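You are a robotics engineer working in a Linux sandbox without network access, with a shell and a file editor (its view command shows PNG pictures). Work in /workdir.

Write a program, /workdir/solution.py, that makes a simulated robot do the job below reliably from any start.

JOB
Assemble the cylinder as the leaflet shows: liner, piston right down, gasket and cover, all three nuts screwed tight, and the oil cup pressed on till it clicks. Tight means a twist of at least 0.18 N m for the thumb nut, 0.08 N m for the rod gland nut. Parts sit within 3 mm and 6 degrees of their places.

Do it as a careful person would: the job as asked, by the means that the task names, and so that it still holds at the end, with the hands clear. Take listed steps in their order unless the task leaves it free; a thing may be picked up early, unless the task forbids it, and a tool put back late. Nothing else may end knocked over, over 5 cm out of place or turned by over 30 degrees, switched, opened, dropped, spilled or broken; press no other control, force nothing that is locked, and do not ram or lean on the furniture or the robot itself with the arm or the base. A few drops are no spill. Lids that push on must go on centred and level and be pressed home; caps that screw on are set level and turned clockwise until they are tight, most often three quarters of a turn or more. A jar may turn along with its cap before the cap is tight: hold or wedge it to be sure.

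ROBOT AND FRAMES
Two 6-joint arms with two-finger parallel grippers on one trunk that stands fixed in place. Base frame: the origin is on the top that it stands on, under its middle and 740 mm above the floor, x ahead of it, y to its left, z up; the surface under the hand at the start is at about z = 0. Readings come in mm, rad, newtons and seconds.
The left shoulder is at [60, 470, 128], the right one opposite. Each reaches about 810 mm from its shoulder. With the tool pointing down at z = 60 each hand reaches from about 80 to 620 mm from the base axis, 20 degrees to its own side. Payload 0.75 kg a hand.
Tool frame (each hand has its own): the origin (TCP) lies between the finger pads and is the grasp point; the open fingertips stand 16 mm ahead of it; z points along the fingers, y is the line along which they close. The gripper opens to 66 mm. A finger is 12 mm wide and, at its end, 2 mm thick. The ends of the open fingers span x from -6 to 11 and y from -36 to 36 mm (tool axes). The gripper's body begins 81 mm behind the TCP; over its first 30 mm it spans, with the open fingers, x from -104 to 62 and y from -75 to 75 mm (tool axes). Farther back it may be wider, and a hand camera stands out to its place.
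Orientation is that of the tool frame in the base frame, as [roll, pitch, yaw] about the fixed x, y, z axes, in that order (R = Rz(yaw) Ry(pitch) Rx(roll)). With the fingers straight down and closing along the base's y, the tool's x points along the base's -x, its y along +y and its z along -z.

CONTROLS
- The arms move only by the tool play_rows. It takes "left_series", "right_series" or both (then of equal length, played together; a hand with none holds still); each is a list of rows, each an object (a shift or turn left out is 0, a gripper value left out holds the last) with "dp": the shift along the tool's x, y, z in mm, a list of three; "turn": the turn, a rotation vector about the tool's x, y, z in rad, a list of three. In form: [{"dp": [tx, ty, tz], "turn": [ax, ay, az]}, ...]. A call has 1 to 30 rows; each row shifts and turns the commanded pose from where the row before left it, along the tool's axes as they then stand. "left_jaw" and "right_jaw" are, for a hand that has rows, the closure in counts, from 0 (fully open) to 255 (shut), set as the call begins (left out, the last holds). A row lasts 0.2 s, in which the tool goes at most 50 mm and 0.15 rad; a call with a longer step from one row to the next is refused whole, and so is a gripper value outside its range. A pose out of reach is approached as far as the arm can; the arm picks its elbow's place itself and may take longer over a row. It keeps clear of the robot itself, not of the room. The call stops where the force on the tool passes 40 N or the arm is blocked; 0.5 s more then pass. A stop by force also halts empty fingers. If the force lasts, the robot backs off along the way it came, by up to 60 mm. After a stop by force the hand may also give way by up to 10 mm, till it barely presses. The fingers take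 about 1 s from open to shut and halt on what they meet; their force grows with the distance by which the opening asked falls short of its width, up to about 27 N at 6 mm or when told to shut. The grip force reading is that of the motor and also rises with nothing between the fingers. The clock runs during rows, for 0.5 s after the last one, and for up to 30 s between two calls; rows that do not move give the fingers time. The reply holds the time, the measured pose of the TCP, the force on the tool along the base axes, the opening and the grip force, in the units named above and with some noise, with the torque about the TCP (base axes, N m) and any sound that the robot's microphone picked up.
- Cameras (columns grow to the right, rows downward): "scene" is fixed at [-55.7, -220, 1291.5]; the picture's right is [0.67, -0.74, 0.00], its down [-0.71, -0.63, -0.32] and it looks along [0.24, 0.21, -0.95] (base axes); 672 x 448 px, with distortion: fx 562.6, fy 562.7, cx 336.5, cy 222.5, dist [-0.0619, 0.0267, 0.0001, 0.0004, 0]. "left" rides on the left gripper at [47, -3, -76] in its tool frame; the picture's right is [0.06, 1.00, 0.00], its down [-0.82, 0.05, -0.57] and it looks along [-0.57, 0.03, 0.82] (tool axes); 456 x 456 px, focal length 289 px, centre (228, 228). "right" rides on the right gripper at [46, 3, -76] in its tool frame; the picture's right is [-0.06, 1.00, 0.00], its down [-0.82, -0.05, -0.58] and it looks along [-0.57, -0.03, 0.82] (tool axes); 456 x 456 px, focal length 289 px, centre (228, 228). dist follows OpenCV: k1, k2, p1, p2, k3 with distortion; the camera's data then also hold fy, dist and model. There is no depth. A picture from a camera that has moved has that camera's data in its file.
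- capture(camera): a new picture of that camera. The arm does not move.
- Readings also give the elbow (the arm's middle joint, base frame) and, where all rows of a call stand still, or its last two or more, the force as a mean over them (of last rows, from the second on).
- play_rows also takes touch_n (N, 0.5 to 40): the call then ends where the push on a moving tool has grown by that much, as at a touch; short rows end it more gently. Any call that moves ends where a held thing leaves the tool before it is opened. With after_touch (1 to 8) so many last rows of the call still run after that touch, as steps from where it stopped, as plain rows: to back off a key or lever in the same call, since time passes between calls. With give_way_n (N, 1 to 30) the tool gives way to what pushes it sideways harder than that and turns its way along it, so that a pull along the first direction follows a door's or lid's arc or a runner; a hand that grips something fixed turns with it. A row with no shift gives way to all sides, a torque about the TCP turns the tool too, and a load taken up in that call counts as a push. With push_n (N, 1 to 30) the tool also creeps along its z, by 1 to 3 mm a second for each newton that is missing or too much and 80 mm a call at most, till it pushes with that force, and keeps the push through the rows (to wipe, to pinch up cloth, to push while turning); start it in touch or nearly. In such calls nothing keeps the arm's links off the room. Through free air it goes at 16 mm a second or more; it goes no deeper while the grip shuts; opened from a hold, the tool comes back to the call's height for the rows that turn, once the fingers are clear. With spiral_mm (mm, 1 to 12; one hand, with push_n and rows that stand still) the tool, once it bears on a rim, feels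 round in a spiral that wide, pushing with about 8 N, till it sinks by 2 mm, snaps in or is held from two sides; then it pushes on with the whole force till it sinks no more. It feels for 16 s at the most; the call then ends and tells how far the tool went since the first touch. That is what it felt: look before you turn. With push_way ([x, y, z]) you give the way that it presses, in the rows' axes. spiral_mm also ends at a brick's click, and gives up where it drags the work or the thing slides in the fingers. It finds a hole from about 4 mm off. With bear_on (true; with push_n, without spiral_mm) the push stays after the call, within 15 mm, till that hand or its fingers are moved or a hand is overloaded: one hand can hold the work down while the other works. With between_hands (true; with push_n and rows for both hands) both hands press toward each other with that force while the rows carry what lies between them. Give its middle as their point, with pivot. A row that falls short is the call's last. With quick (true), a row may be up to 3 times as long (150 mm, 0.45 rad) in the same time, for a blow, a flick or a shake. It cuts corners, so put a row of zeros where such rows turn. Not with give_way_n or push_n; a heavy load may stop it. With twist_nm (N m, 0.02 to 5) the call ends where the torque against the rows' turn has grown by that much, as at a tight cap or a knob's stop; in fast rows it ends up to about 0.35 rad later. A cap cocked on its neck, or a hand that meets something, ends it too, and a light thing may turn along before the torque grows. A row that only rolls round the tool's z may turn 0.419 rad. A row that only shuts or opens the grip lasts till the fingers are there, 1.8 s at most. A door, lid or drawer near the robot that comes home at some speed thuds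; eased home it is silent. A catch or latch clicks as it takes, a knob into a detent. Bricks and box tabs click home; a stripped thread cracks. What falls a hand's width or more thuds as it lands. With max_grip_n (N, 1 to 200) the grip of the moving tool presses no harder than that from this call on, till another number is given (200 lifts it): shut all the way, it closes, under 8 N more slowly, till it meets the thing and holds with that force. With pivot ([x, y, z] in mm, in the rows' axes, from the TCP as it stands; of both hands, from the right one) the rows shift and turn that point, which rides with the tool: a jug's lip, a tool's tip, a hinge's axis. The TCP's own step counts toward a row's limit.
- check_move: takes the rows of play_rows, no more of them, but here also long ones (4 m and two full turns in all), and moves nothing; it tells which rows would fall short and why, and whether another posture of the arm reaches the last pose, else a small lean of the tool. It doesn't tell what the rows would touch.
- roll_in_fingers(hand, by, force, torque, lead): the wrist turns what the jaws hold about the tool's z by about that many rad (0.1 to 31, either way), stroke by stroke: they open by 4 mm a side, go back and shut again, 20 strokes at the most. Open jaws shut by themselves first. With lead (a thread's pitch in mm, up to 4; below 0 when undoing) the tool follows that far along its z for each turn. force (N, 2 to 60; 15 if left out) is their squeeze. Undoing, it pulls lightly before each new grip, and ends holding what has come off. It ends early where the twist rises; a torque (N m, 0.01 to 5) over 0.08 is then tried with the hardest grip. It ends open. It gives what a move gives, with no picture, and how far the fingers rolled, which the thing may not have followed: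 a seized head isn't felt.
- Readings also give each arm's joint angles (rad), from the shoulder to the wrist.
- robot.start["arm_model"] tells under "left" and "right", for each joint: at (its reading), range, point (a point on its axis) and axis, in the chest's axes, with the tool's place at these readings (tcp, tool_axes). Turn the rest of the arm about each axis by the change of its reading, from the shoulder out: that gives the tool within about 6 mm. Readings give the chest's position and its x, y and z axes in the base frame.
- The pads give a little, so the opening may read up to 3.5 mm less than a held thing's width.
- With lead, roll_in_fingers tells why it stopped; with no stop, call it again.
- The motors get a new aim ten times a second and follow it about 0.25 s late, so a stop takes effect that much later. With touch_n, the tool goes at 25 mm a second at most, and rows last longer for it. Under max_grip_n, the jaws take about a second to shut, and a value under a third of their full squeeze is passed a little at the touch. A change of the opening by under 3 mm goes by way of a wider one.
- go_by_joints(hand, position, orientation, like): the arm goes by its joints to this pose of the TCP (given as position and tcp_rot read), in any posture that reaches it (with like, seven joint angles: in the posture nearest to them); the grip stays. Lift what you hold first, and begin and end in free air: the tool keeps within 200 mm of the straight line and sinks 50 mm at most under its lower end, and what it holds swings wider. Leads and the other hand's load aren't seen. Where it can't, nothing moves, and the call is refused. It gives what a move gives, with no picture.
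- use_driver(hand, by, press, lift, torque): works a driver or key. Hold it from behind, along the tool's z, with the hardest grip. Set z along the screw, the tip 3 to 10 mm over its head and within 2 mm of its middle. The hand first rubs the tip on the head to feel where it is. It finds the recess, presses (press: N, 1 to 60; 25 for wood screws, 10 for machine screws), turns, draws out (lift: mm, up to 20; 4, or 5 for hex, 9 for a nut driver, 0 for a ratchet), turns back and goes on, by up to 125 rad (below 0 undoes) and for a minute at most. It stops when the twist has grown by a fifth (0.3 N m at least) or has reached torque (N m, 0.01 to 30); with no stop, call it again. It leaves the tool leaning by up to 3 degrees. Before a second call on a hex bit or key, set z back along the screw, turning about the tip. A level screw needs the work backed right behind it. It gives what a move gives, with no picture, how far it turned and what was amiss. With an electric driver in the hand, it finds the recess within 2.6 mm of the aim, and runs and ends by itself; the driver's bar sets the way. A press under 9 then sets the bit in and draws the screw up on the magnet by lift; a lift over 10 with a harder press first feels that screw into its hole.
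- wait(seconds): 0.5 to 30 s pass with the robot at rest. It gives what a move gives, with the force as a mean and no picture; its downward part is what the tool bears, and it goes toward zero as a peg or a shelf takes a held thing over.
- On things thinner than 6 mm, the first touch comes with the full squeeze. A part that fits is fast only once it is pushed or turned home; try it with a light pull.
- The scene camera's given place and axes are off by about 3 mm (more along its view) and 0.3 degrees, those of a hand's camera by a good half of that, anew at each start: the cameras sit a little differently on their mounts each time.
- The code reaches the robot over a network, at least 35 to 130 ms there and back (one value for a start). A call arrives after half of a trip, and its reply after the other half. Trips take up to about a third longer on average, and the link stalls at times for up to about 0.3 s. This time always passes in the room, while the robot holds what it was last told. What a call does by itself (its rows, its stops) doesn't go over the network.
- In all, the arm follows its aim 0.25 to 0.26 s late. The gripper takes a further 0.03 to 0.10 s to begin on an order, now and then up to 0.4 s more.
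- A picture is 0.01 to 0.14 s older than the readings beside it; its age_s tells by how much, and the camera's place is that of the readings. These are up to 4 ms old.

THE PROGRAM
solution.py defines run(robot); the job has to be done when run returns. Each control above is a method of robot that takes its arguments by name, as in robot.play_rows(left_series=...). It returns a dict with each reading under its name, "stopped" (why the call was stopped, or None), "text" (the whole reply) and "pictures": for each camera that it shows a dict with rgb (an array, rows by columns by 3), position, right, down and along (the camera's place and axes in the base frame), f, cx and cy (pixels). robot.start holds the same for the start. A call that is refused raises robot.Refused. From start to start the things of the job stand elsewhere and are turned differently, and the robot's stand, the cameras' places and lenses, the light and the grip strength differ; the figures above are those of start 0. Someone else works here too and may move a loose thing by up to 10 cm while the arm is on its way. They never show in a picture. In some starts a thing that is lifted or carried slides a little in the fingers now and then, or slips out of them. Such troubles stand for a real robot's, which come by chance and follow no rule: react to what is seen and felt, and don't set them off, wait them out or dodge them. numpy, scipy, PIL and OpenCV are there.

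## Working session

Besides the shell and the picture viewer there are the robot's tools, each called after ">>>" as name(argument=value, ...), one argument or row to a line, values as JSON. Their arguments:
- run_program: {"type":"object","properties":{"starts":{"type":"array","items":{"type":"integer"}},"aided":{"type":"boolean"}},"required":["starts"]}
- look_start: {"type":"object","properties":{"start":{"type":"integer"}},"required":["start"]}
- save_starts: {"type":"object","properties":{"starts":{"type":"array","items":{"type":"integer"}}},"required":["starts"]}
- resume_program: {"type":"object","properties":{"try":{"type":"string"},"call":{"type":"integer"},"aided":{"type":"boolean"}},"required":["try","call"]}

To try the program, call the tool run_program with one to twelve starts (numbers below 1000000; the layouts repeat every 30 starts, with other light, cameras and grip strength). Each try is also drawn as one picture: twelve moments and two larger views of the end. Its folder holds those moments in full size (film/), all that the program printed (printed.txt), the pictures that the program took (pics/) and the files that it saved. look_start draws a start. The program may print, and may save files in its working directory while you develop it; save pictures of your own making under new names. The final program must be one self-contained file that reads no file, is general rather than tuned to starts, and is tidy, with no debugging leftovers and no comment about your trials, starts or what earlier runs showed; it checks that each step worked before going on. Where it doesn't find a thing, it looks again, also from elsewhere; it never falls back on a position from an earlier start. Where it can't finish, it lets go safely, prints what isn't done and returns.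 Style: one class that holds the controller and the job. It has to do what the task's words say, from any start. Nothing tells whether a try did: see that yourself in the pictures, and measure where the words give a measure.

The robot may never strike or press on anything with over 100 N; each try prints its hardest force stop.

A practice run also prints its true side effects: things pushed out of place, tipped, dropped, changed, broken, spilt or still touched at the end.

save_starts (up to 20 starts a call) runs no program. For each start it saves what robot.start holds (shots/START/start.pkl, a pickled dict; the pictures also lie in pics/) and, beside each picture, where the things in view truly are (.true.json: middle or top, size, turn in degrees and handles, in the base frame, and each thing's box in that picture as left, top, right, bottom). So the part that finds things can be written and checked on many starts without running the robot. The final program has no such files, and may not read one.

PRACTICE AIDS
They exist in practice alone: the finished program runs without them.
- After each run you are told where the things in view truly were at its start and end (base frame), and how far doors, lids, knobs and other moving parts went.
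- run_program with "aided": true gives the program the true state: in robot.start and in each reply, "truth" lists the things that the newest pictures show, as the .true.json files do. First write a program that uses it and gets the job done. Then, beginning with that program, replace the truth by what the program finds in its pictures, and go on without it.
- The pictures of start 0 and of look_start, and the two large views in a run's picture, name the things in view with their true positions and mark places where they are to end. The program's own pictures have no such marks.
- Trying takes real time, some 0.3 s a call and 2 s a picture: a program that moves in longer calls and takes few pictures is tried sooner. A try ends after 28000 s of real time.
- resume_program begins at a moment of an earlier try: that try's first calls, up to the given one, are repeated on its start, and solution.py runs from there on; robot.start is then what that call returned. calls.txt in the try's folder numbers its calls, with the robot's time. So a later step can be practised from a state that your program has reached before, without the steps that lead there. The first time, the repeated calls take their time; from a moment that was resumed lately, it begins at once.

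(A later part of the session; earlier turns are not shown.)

View /workdir/v/sc0.png

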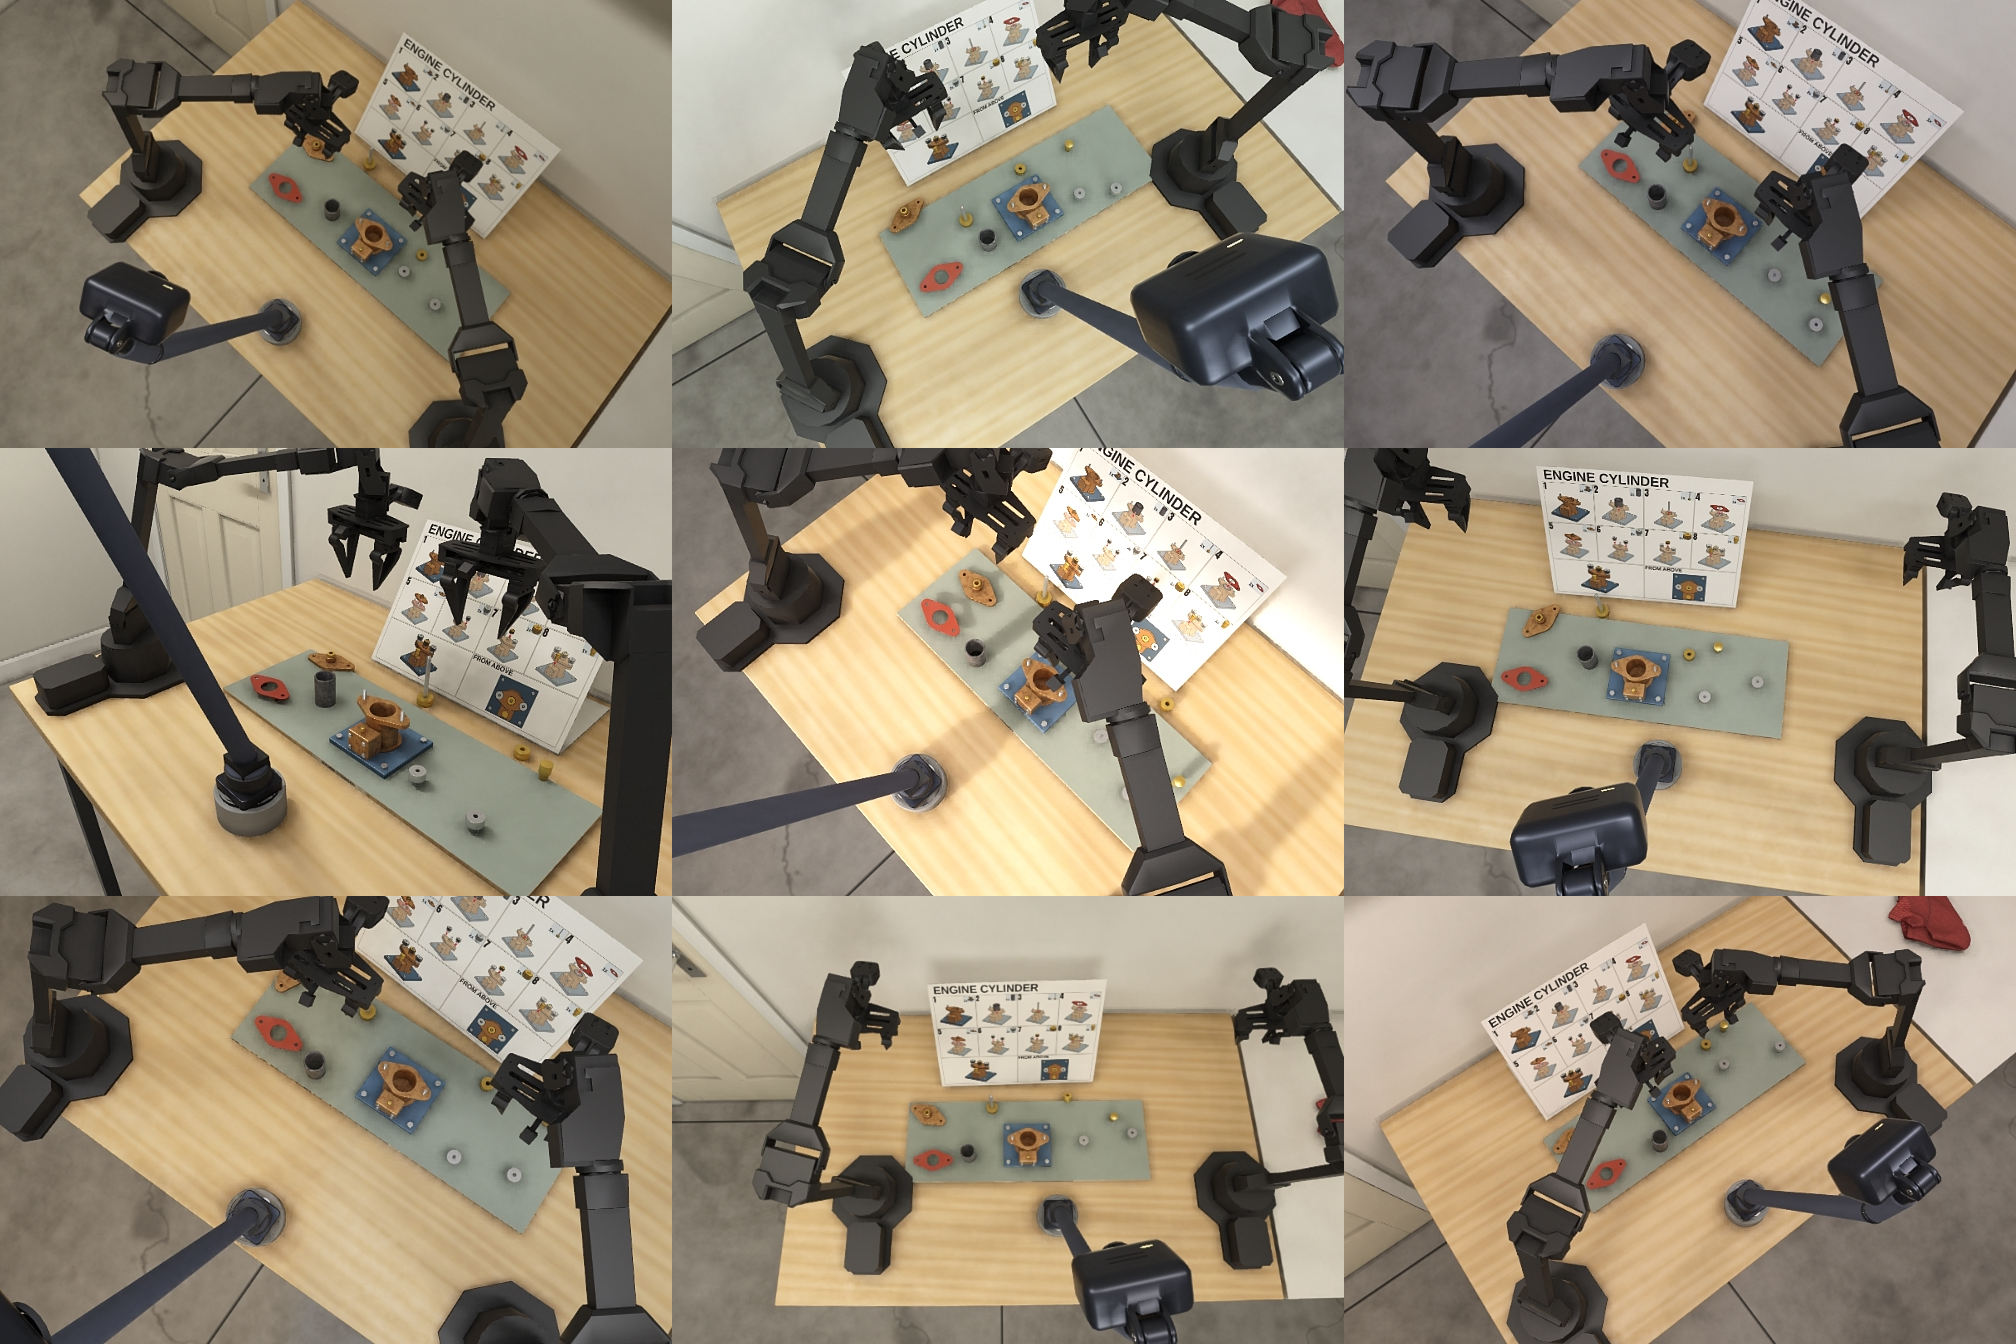

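View /workdir/v/sc2.png

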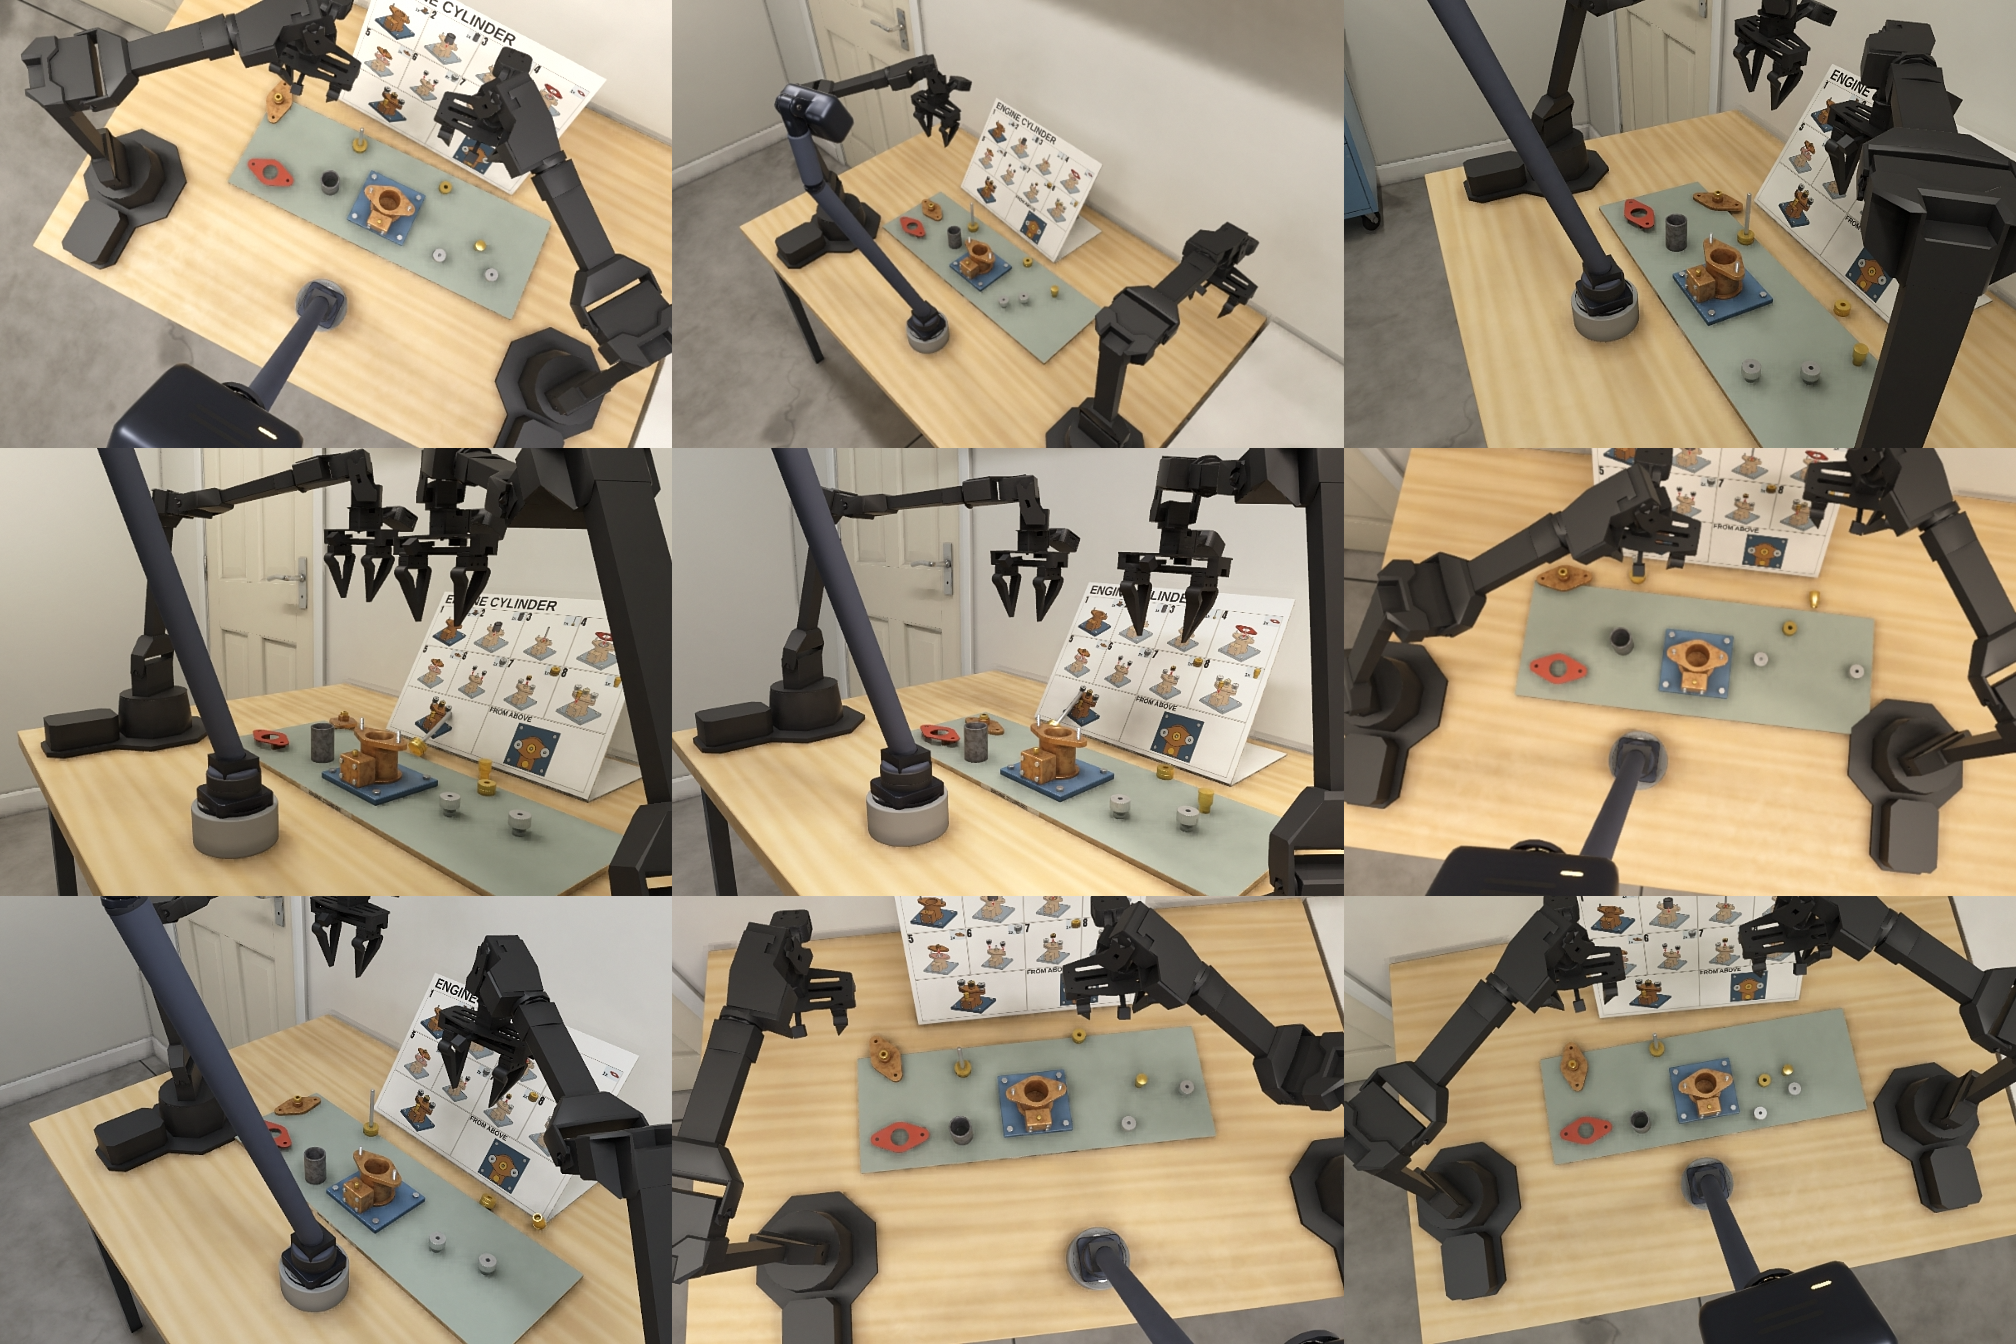

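```bash
cd /workdir && python3 -c "
import cv2,numpy as np
a=cv2.imread('shots/21/pics/000_scene.png')[120:420,230:660]
b=cv2.imread('shots/22/pics/000_scene.png')[120:420,230:660]
cv2.imwrite('v/a.png',cv2.resize(np.vstack([a,b]),None,fx=3,fy=3,interpolation=cv2.INTER_CUBIC))
ims=[cv2.imread(f'shots/{s}/pics/000_{c}.png')[::-1,::-1] for s in (21,22,10,24,16,23) for c in ('left','right')]
cv2.imwrite('v/b.png',np.vstack([np.hstack(ims[i*4:i*4+4]) for i in range(3)]))
"
```

```text
(no output)
```

View /workdir/v/a.png

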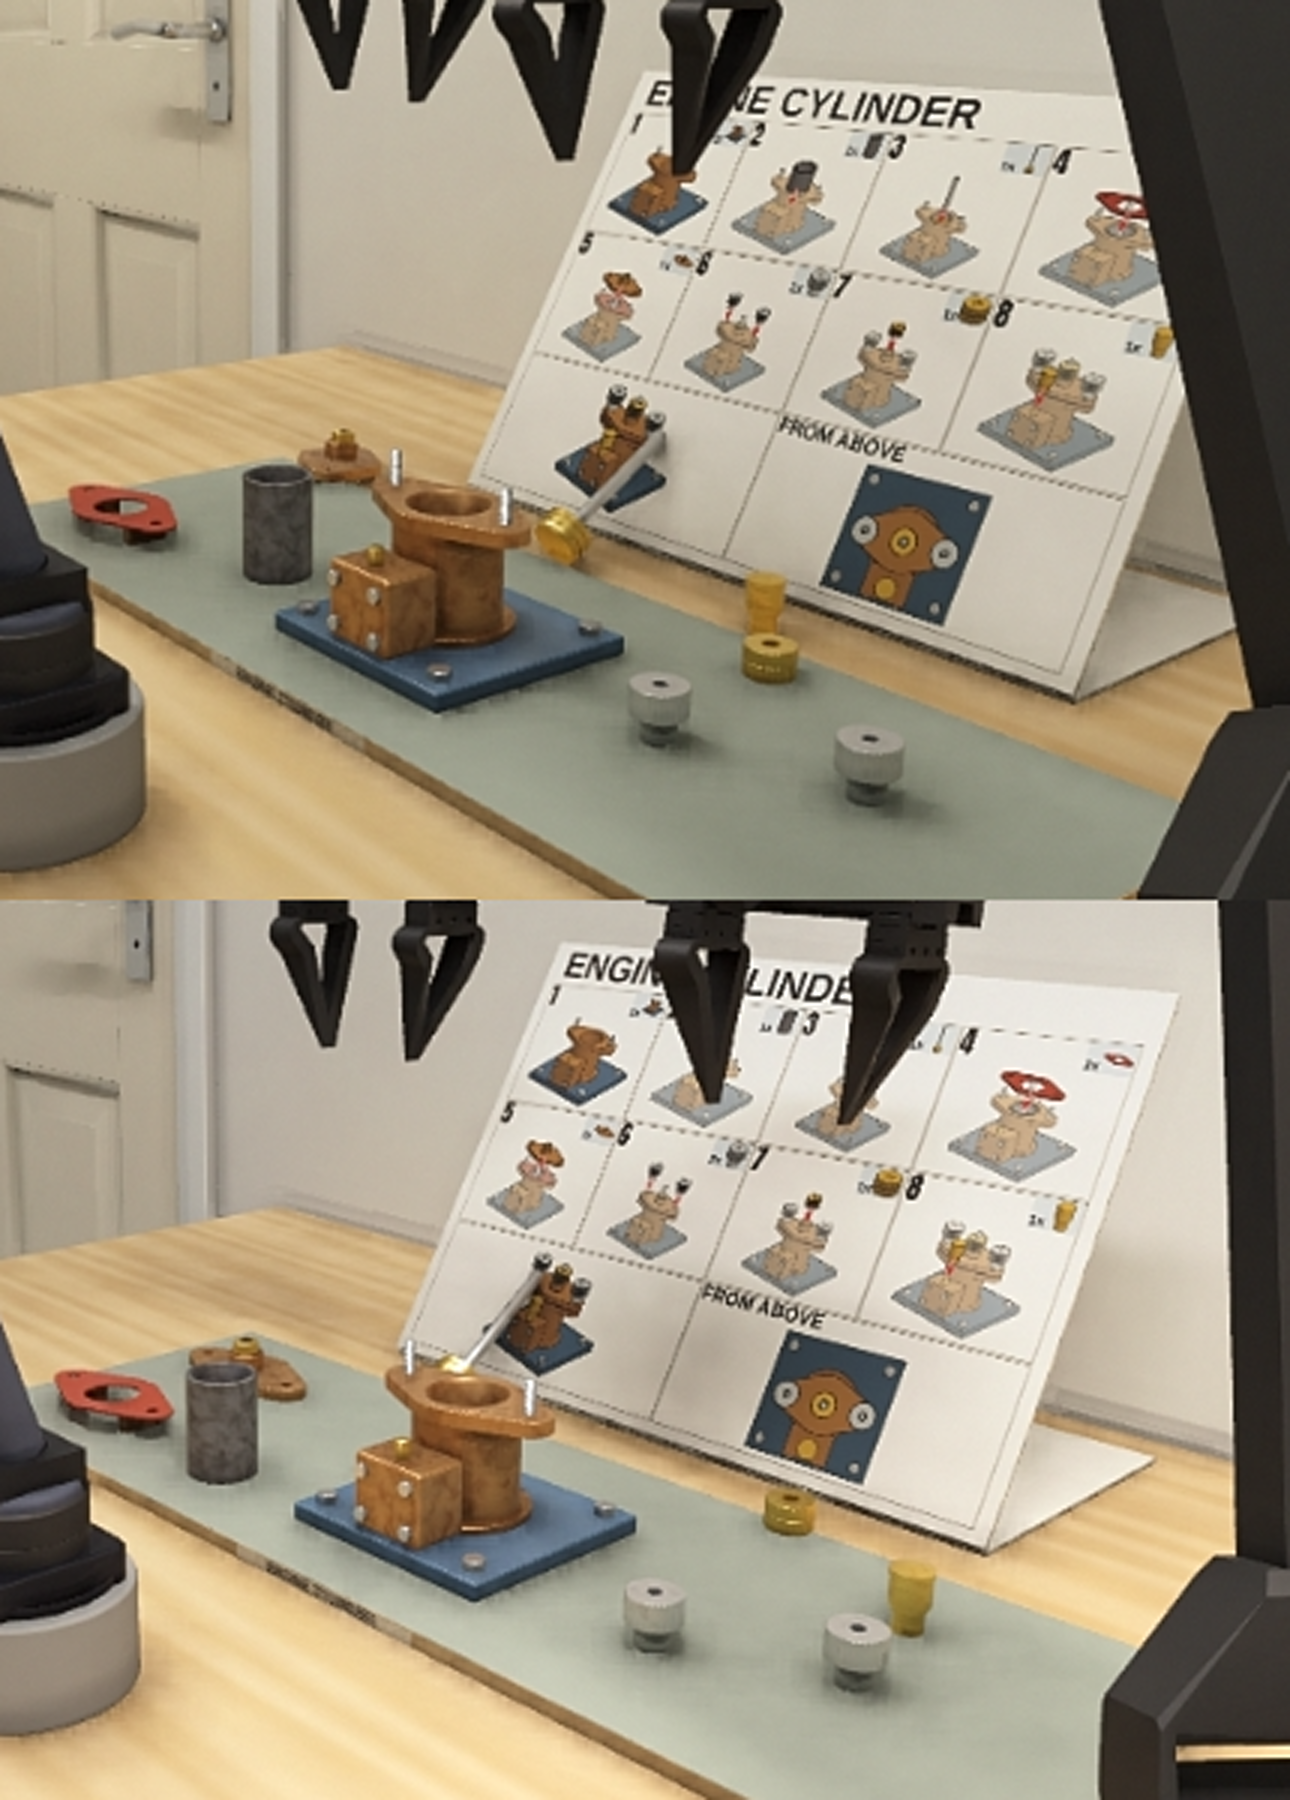

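View /workdir/v/b.png

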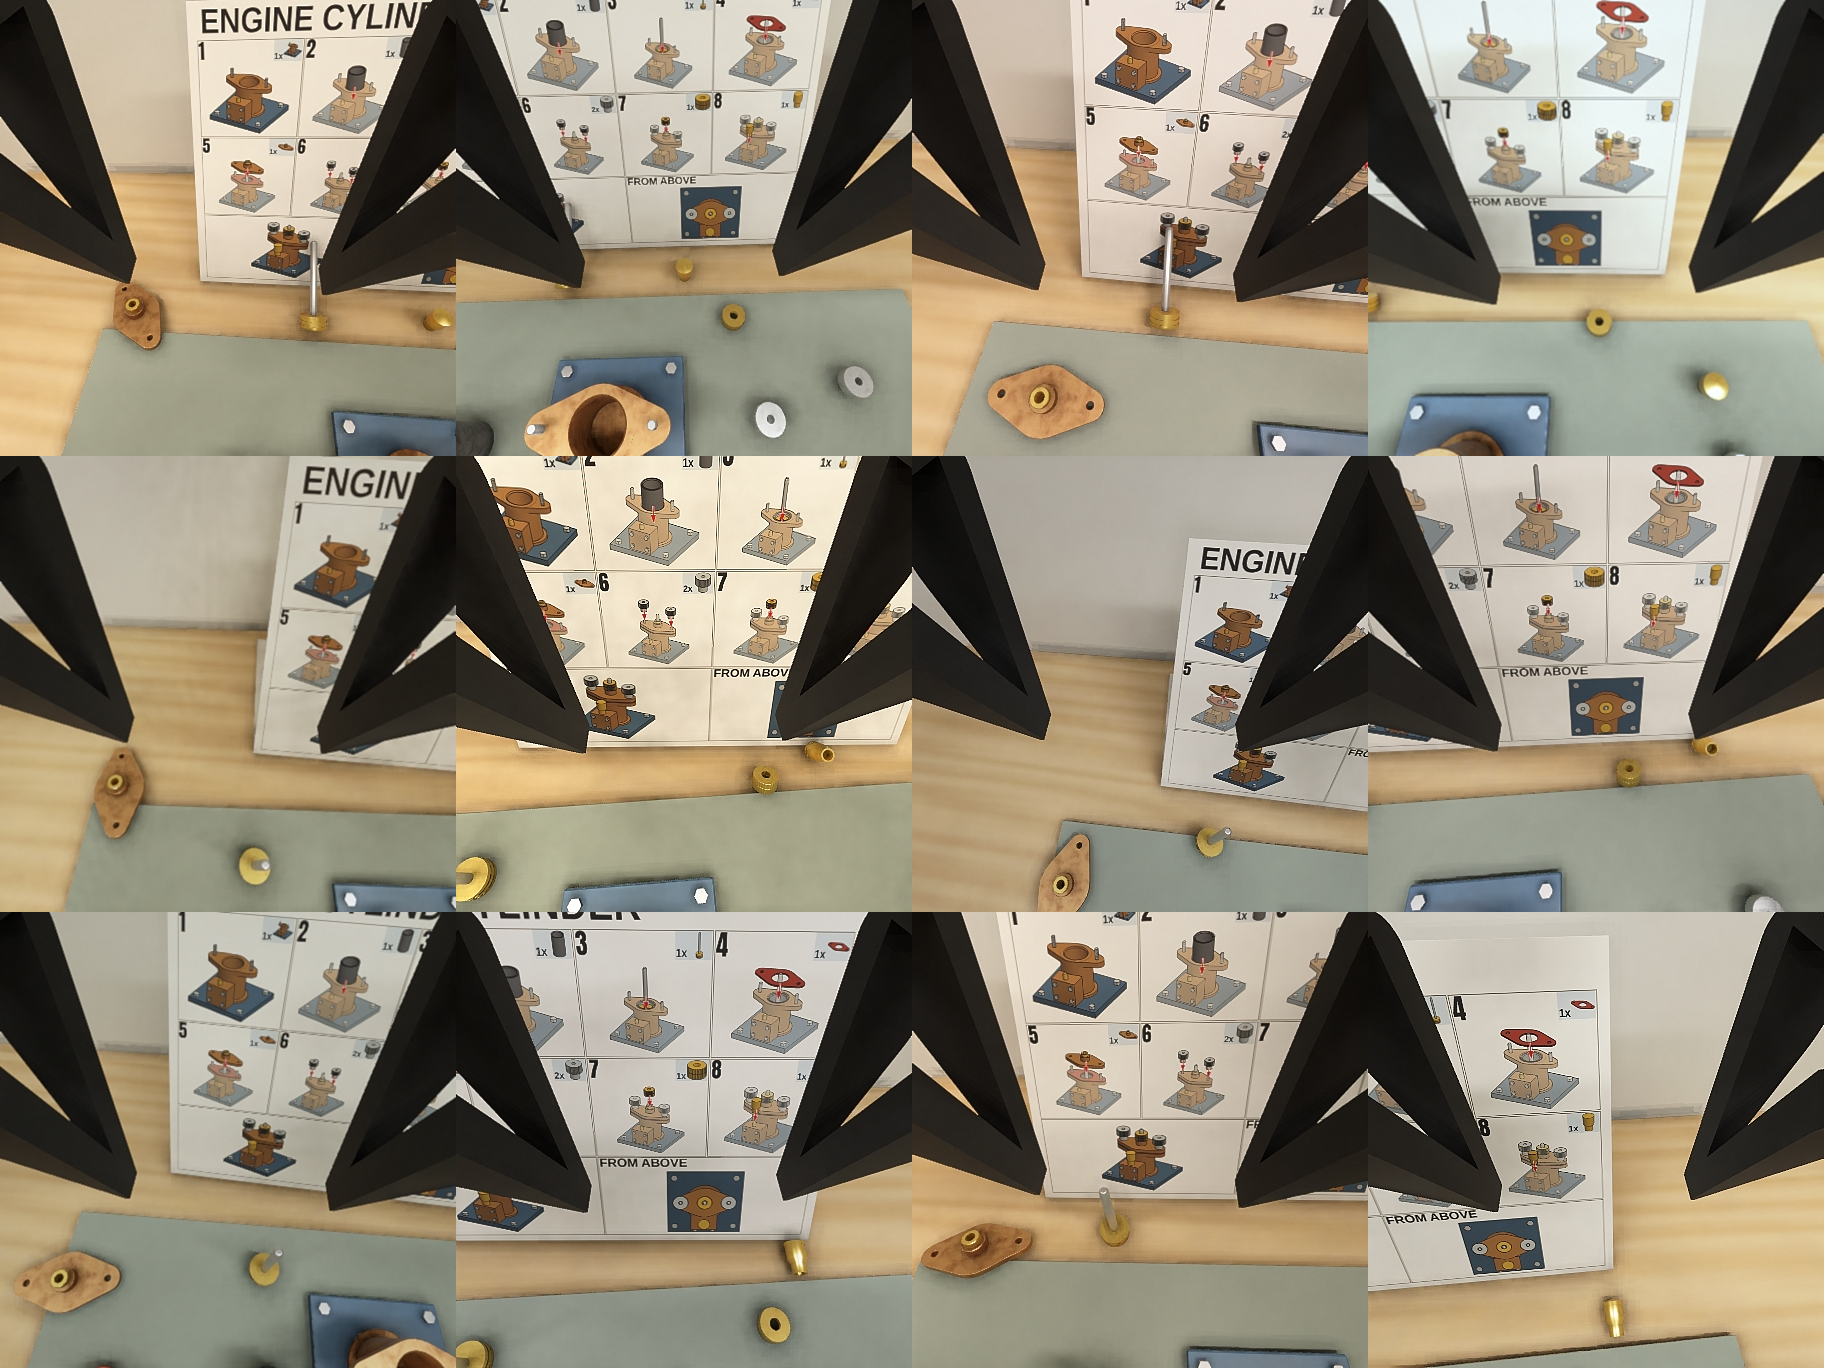

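```bash
cd /workdir && cat > base.py <<'E'
import numpy as np, pickle, time, os, sys
from scipy.spatial.transform import Rotation as Rot
np.set_printoptions(precision=2, suppress=True, linewidth=160)
DOWN=np.diag([-1.,1.,-1.])
def Rz(a): return Rot.from_euler('z',a,degrees=True).as_matrix()
def Ry(a): return Rot.from_euler('y',a,degrees=True).as_matrix()
def Rx(a): return Rot.from_euler('x',a,degrees=True).as_matrix()
class X:
    def __init__(s,robot):
        s.r=robot; s.last=robot.start; s.log=[]; s.cmd={h:s.pose(h) for h in('left','right')}
        s.log.append(('start',robot.start))
    def pose(s,h,d=None):
        d=d or s.last
        return np.array(d[h+'_position'],float),Rot.from_euler('xyz',d[h+'_tcp_rot']).as_matrix()
    def rows(s,h,p,R,step=40,turn=0.13,n=None):
        p0,R0=s.cmd[h]
        rv=Rot.from_matrix(R0.T@R).as_rotvec()
        n=n or max(1,int(np.ceil(max(np.linalg.norm(p-p0)/step,np.linalg.norm(rv)/turn))))
        out=[];Rc=R0
        for i in range(n):
            out.append({'dp':(Rc.T@((p-p0)/n)).tolist(),'turn':(rv/n).tolist()})
            Rc=Rc@Rot.from_rotvec(rv/n).as_matrix()
        return out
    def go(s,h,p,R,jaw=None,step=40,hold=0,show=True,**kw):
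        p=np.array(p,float)
        rows=s.rows(h,p,R,step)+[{'dp':[0,0,0]}]*hold
        if jaw is not None: kw[h+'_jaw']=jaw
        while rows:
            s.last=s.r.play_rows(**{h+'_series':rows[:30]},**kw); rows=rows[30:]
        s.cmd[h]=(p,R)
        s.log.append(('go',h,p,R,{k:v for k,v in s.last.items() if k!='pictures'}))
        if show: s.show(h)
        return s.last
    def show(s,h,tag=''):
        p,R=s.pose(h); pc,Rc=s.cmd[h]
        print(tag,h,'t',s.last['time'],'cmd',pc,'err',p-pc,'rot',np.degrees(Rot.from_matrix(R@Rc.T).as_rotvec()),'F',s.last[h+'_force'],'M',s.last[h+'_moment'],'gap',s.last[h+'_finger_gap'],s.last[h+'_gripper_force'],s.last['stopped'] or '')
    def cap(s,c,tag=''):
        d=s.r.capture(camera=c); s.log.append(('cap',c,tag,d)); return d
    def save(s): pickle.dump(s.log,open('log.pkl','wb'))
E
cat > e1.py <<'E'
def run(robot):
    x=X(robot)
    print(os.getcwd(), os.listdir('.'), os.path.exists('/workdir/base.py'))
    d=x.go('left',[300,330,260],DOWN)
    print(d.keys(), d['pictures'].keys()); print(d['text'])
    d=x.cap('scene'); print(d.keys(), d['text'])
    C=np.array([300,-30,60.])
    for i in range(3):
        x.go('right',x.cmd['right'][0],x.cmd['right'][1])
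    for (p,yaw,tilt) in [([260,-30,200],0,0),([260,-30,150],0,0),([230,-30,130],0,0),([280,-30,130],0,20),([300,-70,140],90,0),([300,-100,130],90,0),([270,-60,140],45,0),([270,0,140],-45,0),([300,10,140],-90,0),([180,-30,100],0,-15),([260,-30,200],0,0)]:
        x.go('right',p,Rz(yaw)@Ry(tilt)@DOWN,hold=2)
        x.cap('right')
    x.cap('scene')
    x.save()
E
cat base.py e1.py > solution.py
```

```text
(no output)
```

>>> run_program(
  starts=[0],
  aided=true,
)

```text
start 0: the program ran to its end; ended at 29 s after 28 calls; force stops 0; side effects: none; picture: runs/004_start0/film.png
truly, at the start (base frame, mm): cylinder liner middle [275.0, 88.0, 37.0], turned -18.0 degrees; piston middle [435.0, 108.0, 50.0], turned 26.0 degrees; cover gasket middle [245.0, 215.0, 22.0], turned -90.0 degrees; cylinder cover middle [378.0, 234.0, 22.0], turned 94.0 degrees; thumb nut middle [276.0, -134.0, 22.0], turned 110.0 degrees; thumb nut middle [264.0, -235.0, 22.0], turned 104.0 degrees; rod gland nut middle [337.0, -139.0, 17.0], turned 152.0 degrees; oil cup middle [429.0, -202.0, 16.0], turned -124.0 degrees; cylinder casting middle [285.0, -30.0, 53.0], turned -90.0 degrees; cylinder board middle [300.0, -30.0, 11.0], turned -90.0 degrees; leaflet middle [571.0, -15.0, 133.0], turned -90.0 degrees
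truly, at the end (base frame, mm): cylinder liner middle [275.0, 88.0, 37.0], turned -18.0 degrees; piston middle [435.0, 108.0, 50.0], turned 26.0 degrees; cover gasket middle [245.0, 215.0, 22.0], turned -90.0 degrees; cylinder cover middle [378.0, 234.0, 22.0], turned 94.0 degrees; thumb nut middle [276.0, -134.0, 22.0], turned 110.0 degrees; thumb nut middle [264.0, -235.0, 22.0], turned 104.0 degrees; rod gland nut middle [337.0, -139.0, 17.0], turned 152.0 degrees; oil cup middle [429.0, -202.0, 16.0], turned -124.0 degrees; cylinder casting middle [285.0, -30.0, 53.0], turned -90.0 degrees; cylinder board middle [300.0, -30.0, 11.0], turned -90.0 degrees; leaflet middle [571.0, -15.0, 133.0], turned -90.0 degrees
27, -0.258, 0.0, 1.744, 0.003, 1.656, 0.527]
left_elbow: [42.4, 478.1, 433.7]
right_position: [331.3, -119.9, 234.0]
right_tcp_rot: [-3.129, -0.009, -3.136]
right_force: [-3.0, -4.9, -3.7]
right_moment: [0.28, -0.1, 0.06]
right_finger_gap: 66.0
right_gripper_force: 0.1
right_joint angles: [0.911, 0.312, 0.0, 1.129, 0.0, 1.716, 0.906]
right_elbow: [152.7, -352.3, 397.3]
left joints allow a turn about the tool's z of: [3.491, -2.443]
chest position: [-0.1, -0.2, 128.1]
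chest axes: [[1.0, 0.0, 0.0], [0.0, 1.0, 0.0], [0.0, 0.0, 1.0]]
dict_keys(['stopped', 'text', 'taken', 'truth', 'pictures']) taken
 right t 2.5 cmd [ 331.4 -119.7  233.9] err [ 0.  -0.2  0.2] rot [0. 0. 0.] F [-2.8, -4.6, -3.3] M [0.26, -0.08, 0.01] gap 66.0 0.1 
 right t 3.2 cmd [ 331.4 -119.7  233.9] err [ 0.  -0.2  0.2] rot [0. 0. 0.] F [-3.1, -3.1, -3.6] M [0.24, -0.07, 0.01] gap 66.0 0.0 
 right t 4.0 cmd [ 331.4 -119.7  233.9] err [ 0.  -0.2  0.3] rot [0. 0. 0.] F [-3.4, -4.4, -2.4] M [0.26, -0.05, 0.05] gap 66.0 0.1 
 right t 5.6 cmd [260. -30. 200.] err [-0.8 -1.5  2.7] rot [-0.21 -0.    0.09] F [-4.2, -10.3, -3.2] M [-0.13, 0.17, 0.05] gap 66.0 0.0 
 right t 7.1 cmd [260. -30. 150.] err [0.2 0.9 2.9] rot [ 0.03 -0.11  0.09] F [1.8, 3.4, 3.0] M [-0.23, 0.16, 0.02] gap 66.0 0.1 
 right t 8.3 cmd [230. -30. 130.] err [ 0.3  1.2 -7.6] rot [-1.18  0.29  0.09] F [5.1, 12.9, 0.8] M [-0.18, 0.2, -0.01] gap 66.0 0.0 
 right t 10.0 cmd [280. -30. 130.] err [ 1.9 -0.6  1.3] rot [ 0.19 -0.58 -0.28] F [-7.7, -11.8, -2.9] M [0.16, -0.27, -0.1] gap 66.0 0.0 
 right t 13.6 cmd [300. -70. 140.] err [ 0.2  1.3 -7. ] rot [-0.8   0.32 -0.13] F [5.5, 10.0, 0.3] M [-0.19, 0.21, 0.01] gap 66.0 0.1 
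 right t 14.9 cmd [ 300. -100.  130.] err [ 0.7  1.8 -6.8] rot [-0.8   0.32 -0.13] F [7.4, 10.3, 1.0] M [-0.18, 0.21, -0.01] gap 66.0 0.0 
 right t 17.3 cmd [270. -60. 140.] err [ 1.3 -1.9  1.9] rot [ 0.06 -0.19  0.41] F [-4.3, -8.2, -1.8] M [0.26, -0.22, 0.03] gap 66.0 0.1 
 right t 21.0 cmd [270.   0. 140.] err [ 1.9 -0.7  1.5] rot [-0.14 -0.27  0.22] F [-4.6, -10.3, -2.0] M [0.07, -0.08, 0.01] gap 66.0 0.1 
 right t 23.4 cmd [300.  10. 140.] err [ 0.2 -0.4  1.3] rot [ 0.   -0.21  0.41] F [-0.1, -0.6, 1.8] M [-0.24, 0.14, 0.01] gap 66.0 0.1 
 right t 27.1 cmd [180. -30. 100.] err [ 2.2 -1.2 -8.3] rot [-1.2  -0.29 -0.64] F [1.7, 11.6, -0.5] M [-0.21, 0.11, -0.08] gap 66.0 0.0 
 right t 28.9 cmd [260. -30. 200.] err [ 0.4 -1.7  0.7] rot [ 0.21 -0.52  0.09] F [-4.6, -10.0, -5.3] M [0.23, -0.24, 0.0] gap 66.0 0.0
```

```bash
cd /workdir; ls -R runs/004_start0 | head -60; head -40 runs/004_start0/printed.txt; head -8 runs/004_start0/calls.txt | cut -c1-300
```

```text
runs/004_start0:
calls.txt
film
film.png
log.pkl
pics
printed.txt
solution.py

runs/004_start0/film:
00_0s.png
01_2s.png
02_2s.png
03_7s.png
04_14s.png
05_14s.png
06_21s.png
07_21s.png
08_27s.png
09_29s.png
10_29s.png
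11_29s.png

runs/004_start0/pics:
000_left.json
000_left.png
000_right.json
000_right.png
000_scene.json
000_scene.png
002_scene.json
002_scene.png
007_right.json
007_right.png
010_right.json
010_right.png
012_right.json
012_right.png
014_right.json
014_right.png
017_right.json
017_right.png
019_right.json
019_right.png
021_right.json
021_right.png
024_right.json
024_right.png
026_right.json
026_right.png
029_right.json
029_right.png
031_right.json
031_right.png
032_scene.json
032_scene.png
/workdir/runs/004_start0 ['.link', 'solution.py', 'printed.txt', 'pics'] True
 left t 1.6 cmd [300. 330. 260.] err [ 1.6 -1.1 -0.7] rot [-0.21 -0.    0.03] F [6.9, -4.1, 3.3] M [-0.05, -0.23, 0.04] gap 66.1 0.0 
dict_keys(['stopped', 'text', 'time', 'left_position', 'left_tcp_rot', 'left_force', 'left_moment', 'left_finger_gap', 'left_gripper_force', 'left_joint angles', 'left_elbow', 'right_position', 'right_tcp_rot', 'right_force', 'right_moment', 'right_finger_gap', 'right_gripper_force', 'right_joint angles', 'right_elbow', "left joints allow a turn about the tool's z of", 'chest position', 'chest axes', 'truth', 'pictures']) dict_keys([])
time: 1.6
left_position: [301.6, 328.9, 259.3]
left_tcp_rot: [-3.138, 0.0, -3.141]
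left_force: [6.9, -4.1, 3.3]
left_moment: [-0.05, -0.23, 0.04]
left_finger_gap: 66.1
left_gripper_force: 0.0
left_joint angles: [0.527, -0.258, 0.0, 1.744, 0.003, 1.656, 0.527]
left_elbow: [42.4, 478.1, 433.7]
right_position: [331.3, -119.9, 234.0]
right_tcp_rot: [-3.129, -0.009, -3.136]
right_force: [-3.0, -4.9, -3.7]
right_moment: [0.28, -0.1, 0.06]
right_finger_gap: 66.0
right_gripper_force: 0.1
right_joint angles: [0.911, 0.312, 0.0, 1.129, 0.0, 1.716, 0.906]
right_elbow: [152.7, -352.3, 397.3]
left joints allow a turn about the tool's z of: [3.491, -2.443]
chest position: [-0.1, -0.2, 128.1]
chest axes: [[1.0, 0.0, 0.0], [0.0, 1.0, 0.0], [0.0, 0.0, 1.0]]
dict_keys(['stopped', 'text', 'taken', 'truth', 'pictures']) taken
 right t 2.5 cmd [ 331.4 -119.7  233.9] err [ 0.  -0.2  0.2] rot [0. 0. 0.] F [-2.8, -4.6, -3.3] M [0.26, -0.08, 0.01] gap 66.0 0.1 
 right t 3.2 cmd [ 331.4 -119.7  233.9] err [ 0.  -0.2  0.2] rot [0. 0. 0.] F [-3.1, -3.1, -3.6] M [0.24, -0.07, 0.01] gap 66.0 0.0 
 right t 4.0 cmd [ 331.4 -119.7  233.9] err [ 0.  -0.2  0.3] rot [0. 0. 0.] F [-3.4, -4.4, -2.4] M [0.26, -0.05, 0.05] gap 66.0 0.1 
 right t 5.6 cmd [260. -30. 200.] err [-0.8 -1.5  2.7] rot [-0.21 -0.    0.09] F [-4.2, -10.3, -3.2] M [-0.13, 0.17, 0.05] gap 66.0 0.0 
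 right t 7.1 cmd [260. -30. 150.] err [0.2 0.9 2.9] rot [ 0.03 -0.11  0.09] F [1.8, 3.4, 3.0] M [-0.23, 0.16, 0.02] gap 66.0 0.1 
 right t 8.3 cmd [230. -30. 130.] err [ 0.3  1.2 -7.6] rot [-1.18  0.29  0.09] F [5.1, 12.9, 0.8] M [-0.18, 0.2, -0.01] gap 66.0 0.0 
 right t 10.0 cmd [280. -30. 130.] err [ 1.9 -0.6  1.3] rot [ 0.19 -0.58 -0.28] F [-7.7, -11.8, -2.9] M [0.16, -0.27, -0.1] gap 66.0 0.0 
 right t 13.6 cmd [300. -70. 140.] err [ 0.2  1.3 -7. ] rot [-0.8   0.32 -0.13] F [5.5, 10.0, 0.3] M [-0.19, 0.21, 0.01] gap 66.0 0.1 
 right t 14.9 cmd [ 300. -100.  130.] err [ 0.7  1.8 -6.8] rot [-0.8   0.32 -0.13] F [7.4, 10.3, 1.0] M [-0.18, 0.21, -0.01] gap 66.0 0.0 
 right t 17.3 cmd [270. -60. 140.] err [ 1.3 -1.9  1.9] rot [ 0.06 -0.19  0.41] F [-4.3, -8.2, -1.8] M [0.26, -0.22, 0.03] gap 66.0 0.1 
 right t 21.0 cmd [270.   0. 140.] err [ 1.9 -0.7  1.5] rot [-0.14 -0.27  0.22] F [-4.6, -10.3, -2.0] M [0.07, -0.08, 0.01] gap 66.0 0.1 
 right t 23.4 cmd [300.  10. 140.] err [ 0.2 -0.4  1.3] rot [ 0.   -0.21  0.41] F [-0.1, -0.6, 1.8] M [-0.24, 0.14, 0.01] gap 66.0 0.1 
 right t 27.1 cmd [180. -30. 100.] err [ 2.2 -1.2 -8.3] rot [-1.2  -0.29 -0.64] F [1.7, 11.6, -0.5] M [-0.21, 0.11, -0.08] gap 66.0 0.0 
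 right t 28.9 cmd [260. -30. 200.] err [ 0.4 -1.7  0.7] rot [ 0.21 -0.52  0.09] F [-4.6, -10.0, -5.3] M [0.23, -0.24, 0.0] gap 66.0 0.0 
1 1.6 s play_rows
2 1.7 s capture
3 2.5 s play_rows
4 3.2 s play_rows
5 4.0 s play_rows
6 5.6 s play_rows
7 5.7 s capture
8 7.1 s play_rows
```

```bash
cd /workdir && cat > mont.py <<'E'
import cv2,numpy as np,sys,glob,os
def mont(files,out,cols=4,scale=1,flip=True,label=True):
    ims=[]
    for f in files:
        im=cv2.imread(f) if isinstance(f,str) else f
        if isinstance(f,str) and flip and 'scene' not in f and 'film' not in f: im=im[::-1,::-1]
        im=cv2.resize(im,None,fx=scale,fy=scale,interpolation=cv2.INTER_CUBIC if scale>1 else cv2.INTER_AREA)
        if label and isinstance(f,str): cv2.putText(im,os.path.basename(f)[:-4],(3,14),0,0.5,(0,255,255),1)
        ims.append(im)
    h=max(i.shape[0] for i in ims);w=max(i.shape[1] for i in ims)
    rows=(len(ims)+cols-1)//cols
    M=np.zeros((rows*h,cols*w,3),np.uint8)
    for k,i in enumerate(ims): M[k//cols*h:k//cols*h+i.shape[0],k%cols*w:k%cols*w+i.shape[1]]=i
    cv2.imwrite(out,M)
if __name__=='__main__':
    mont(sys.argv[3:],'v/m.png',int(sys.argv[1]),float(sys.argv[2]))
E
python3 mont.py 4 1 runs/004_start0/pics/0[0-9][0-9]_right.png
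```

```text
(no output)
```

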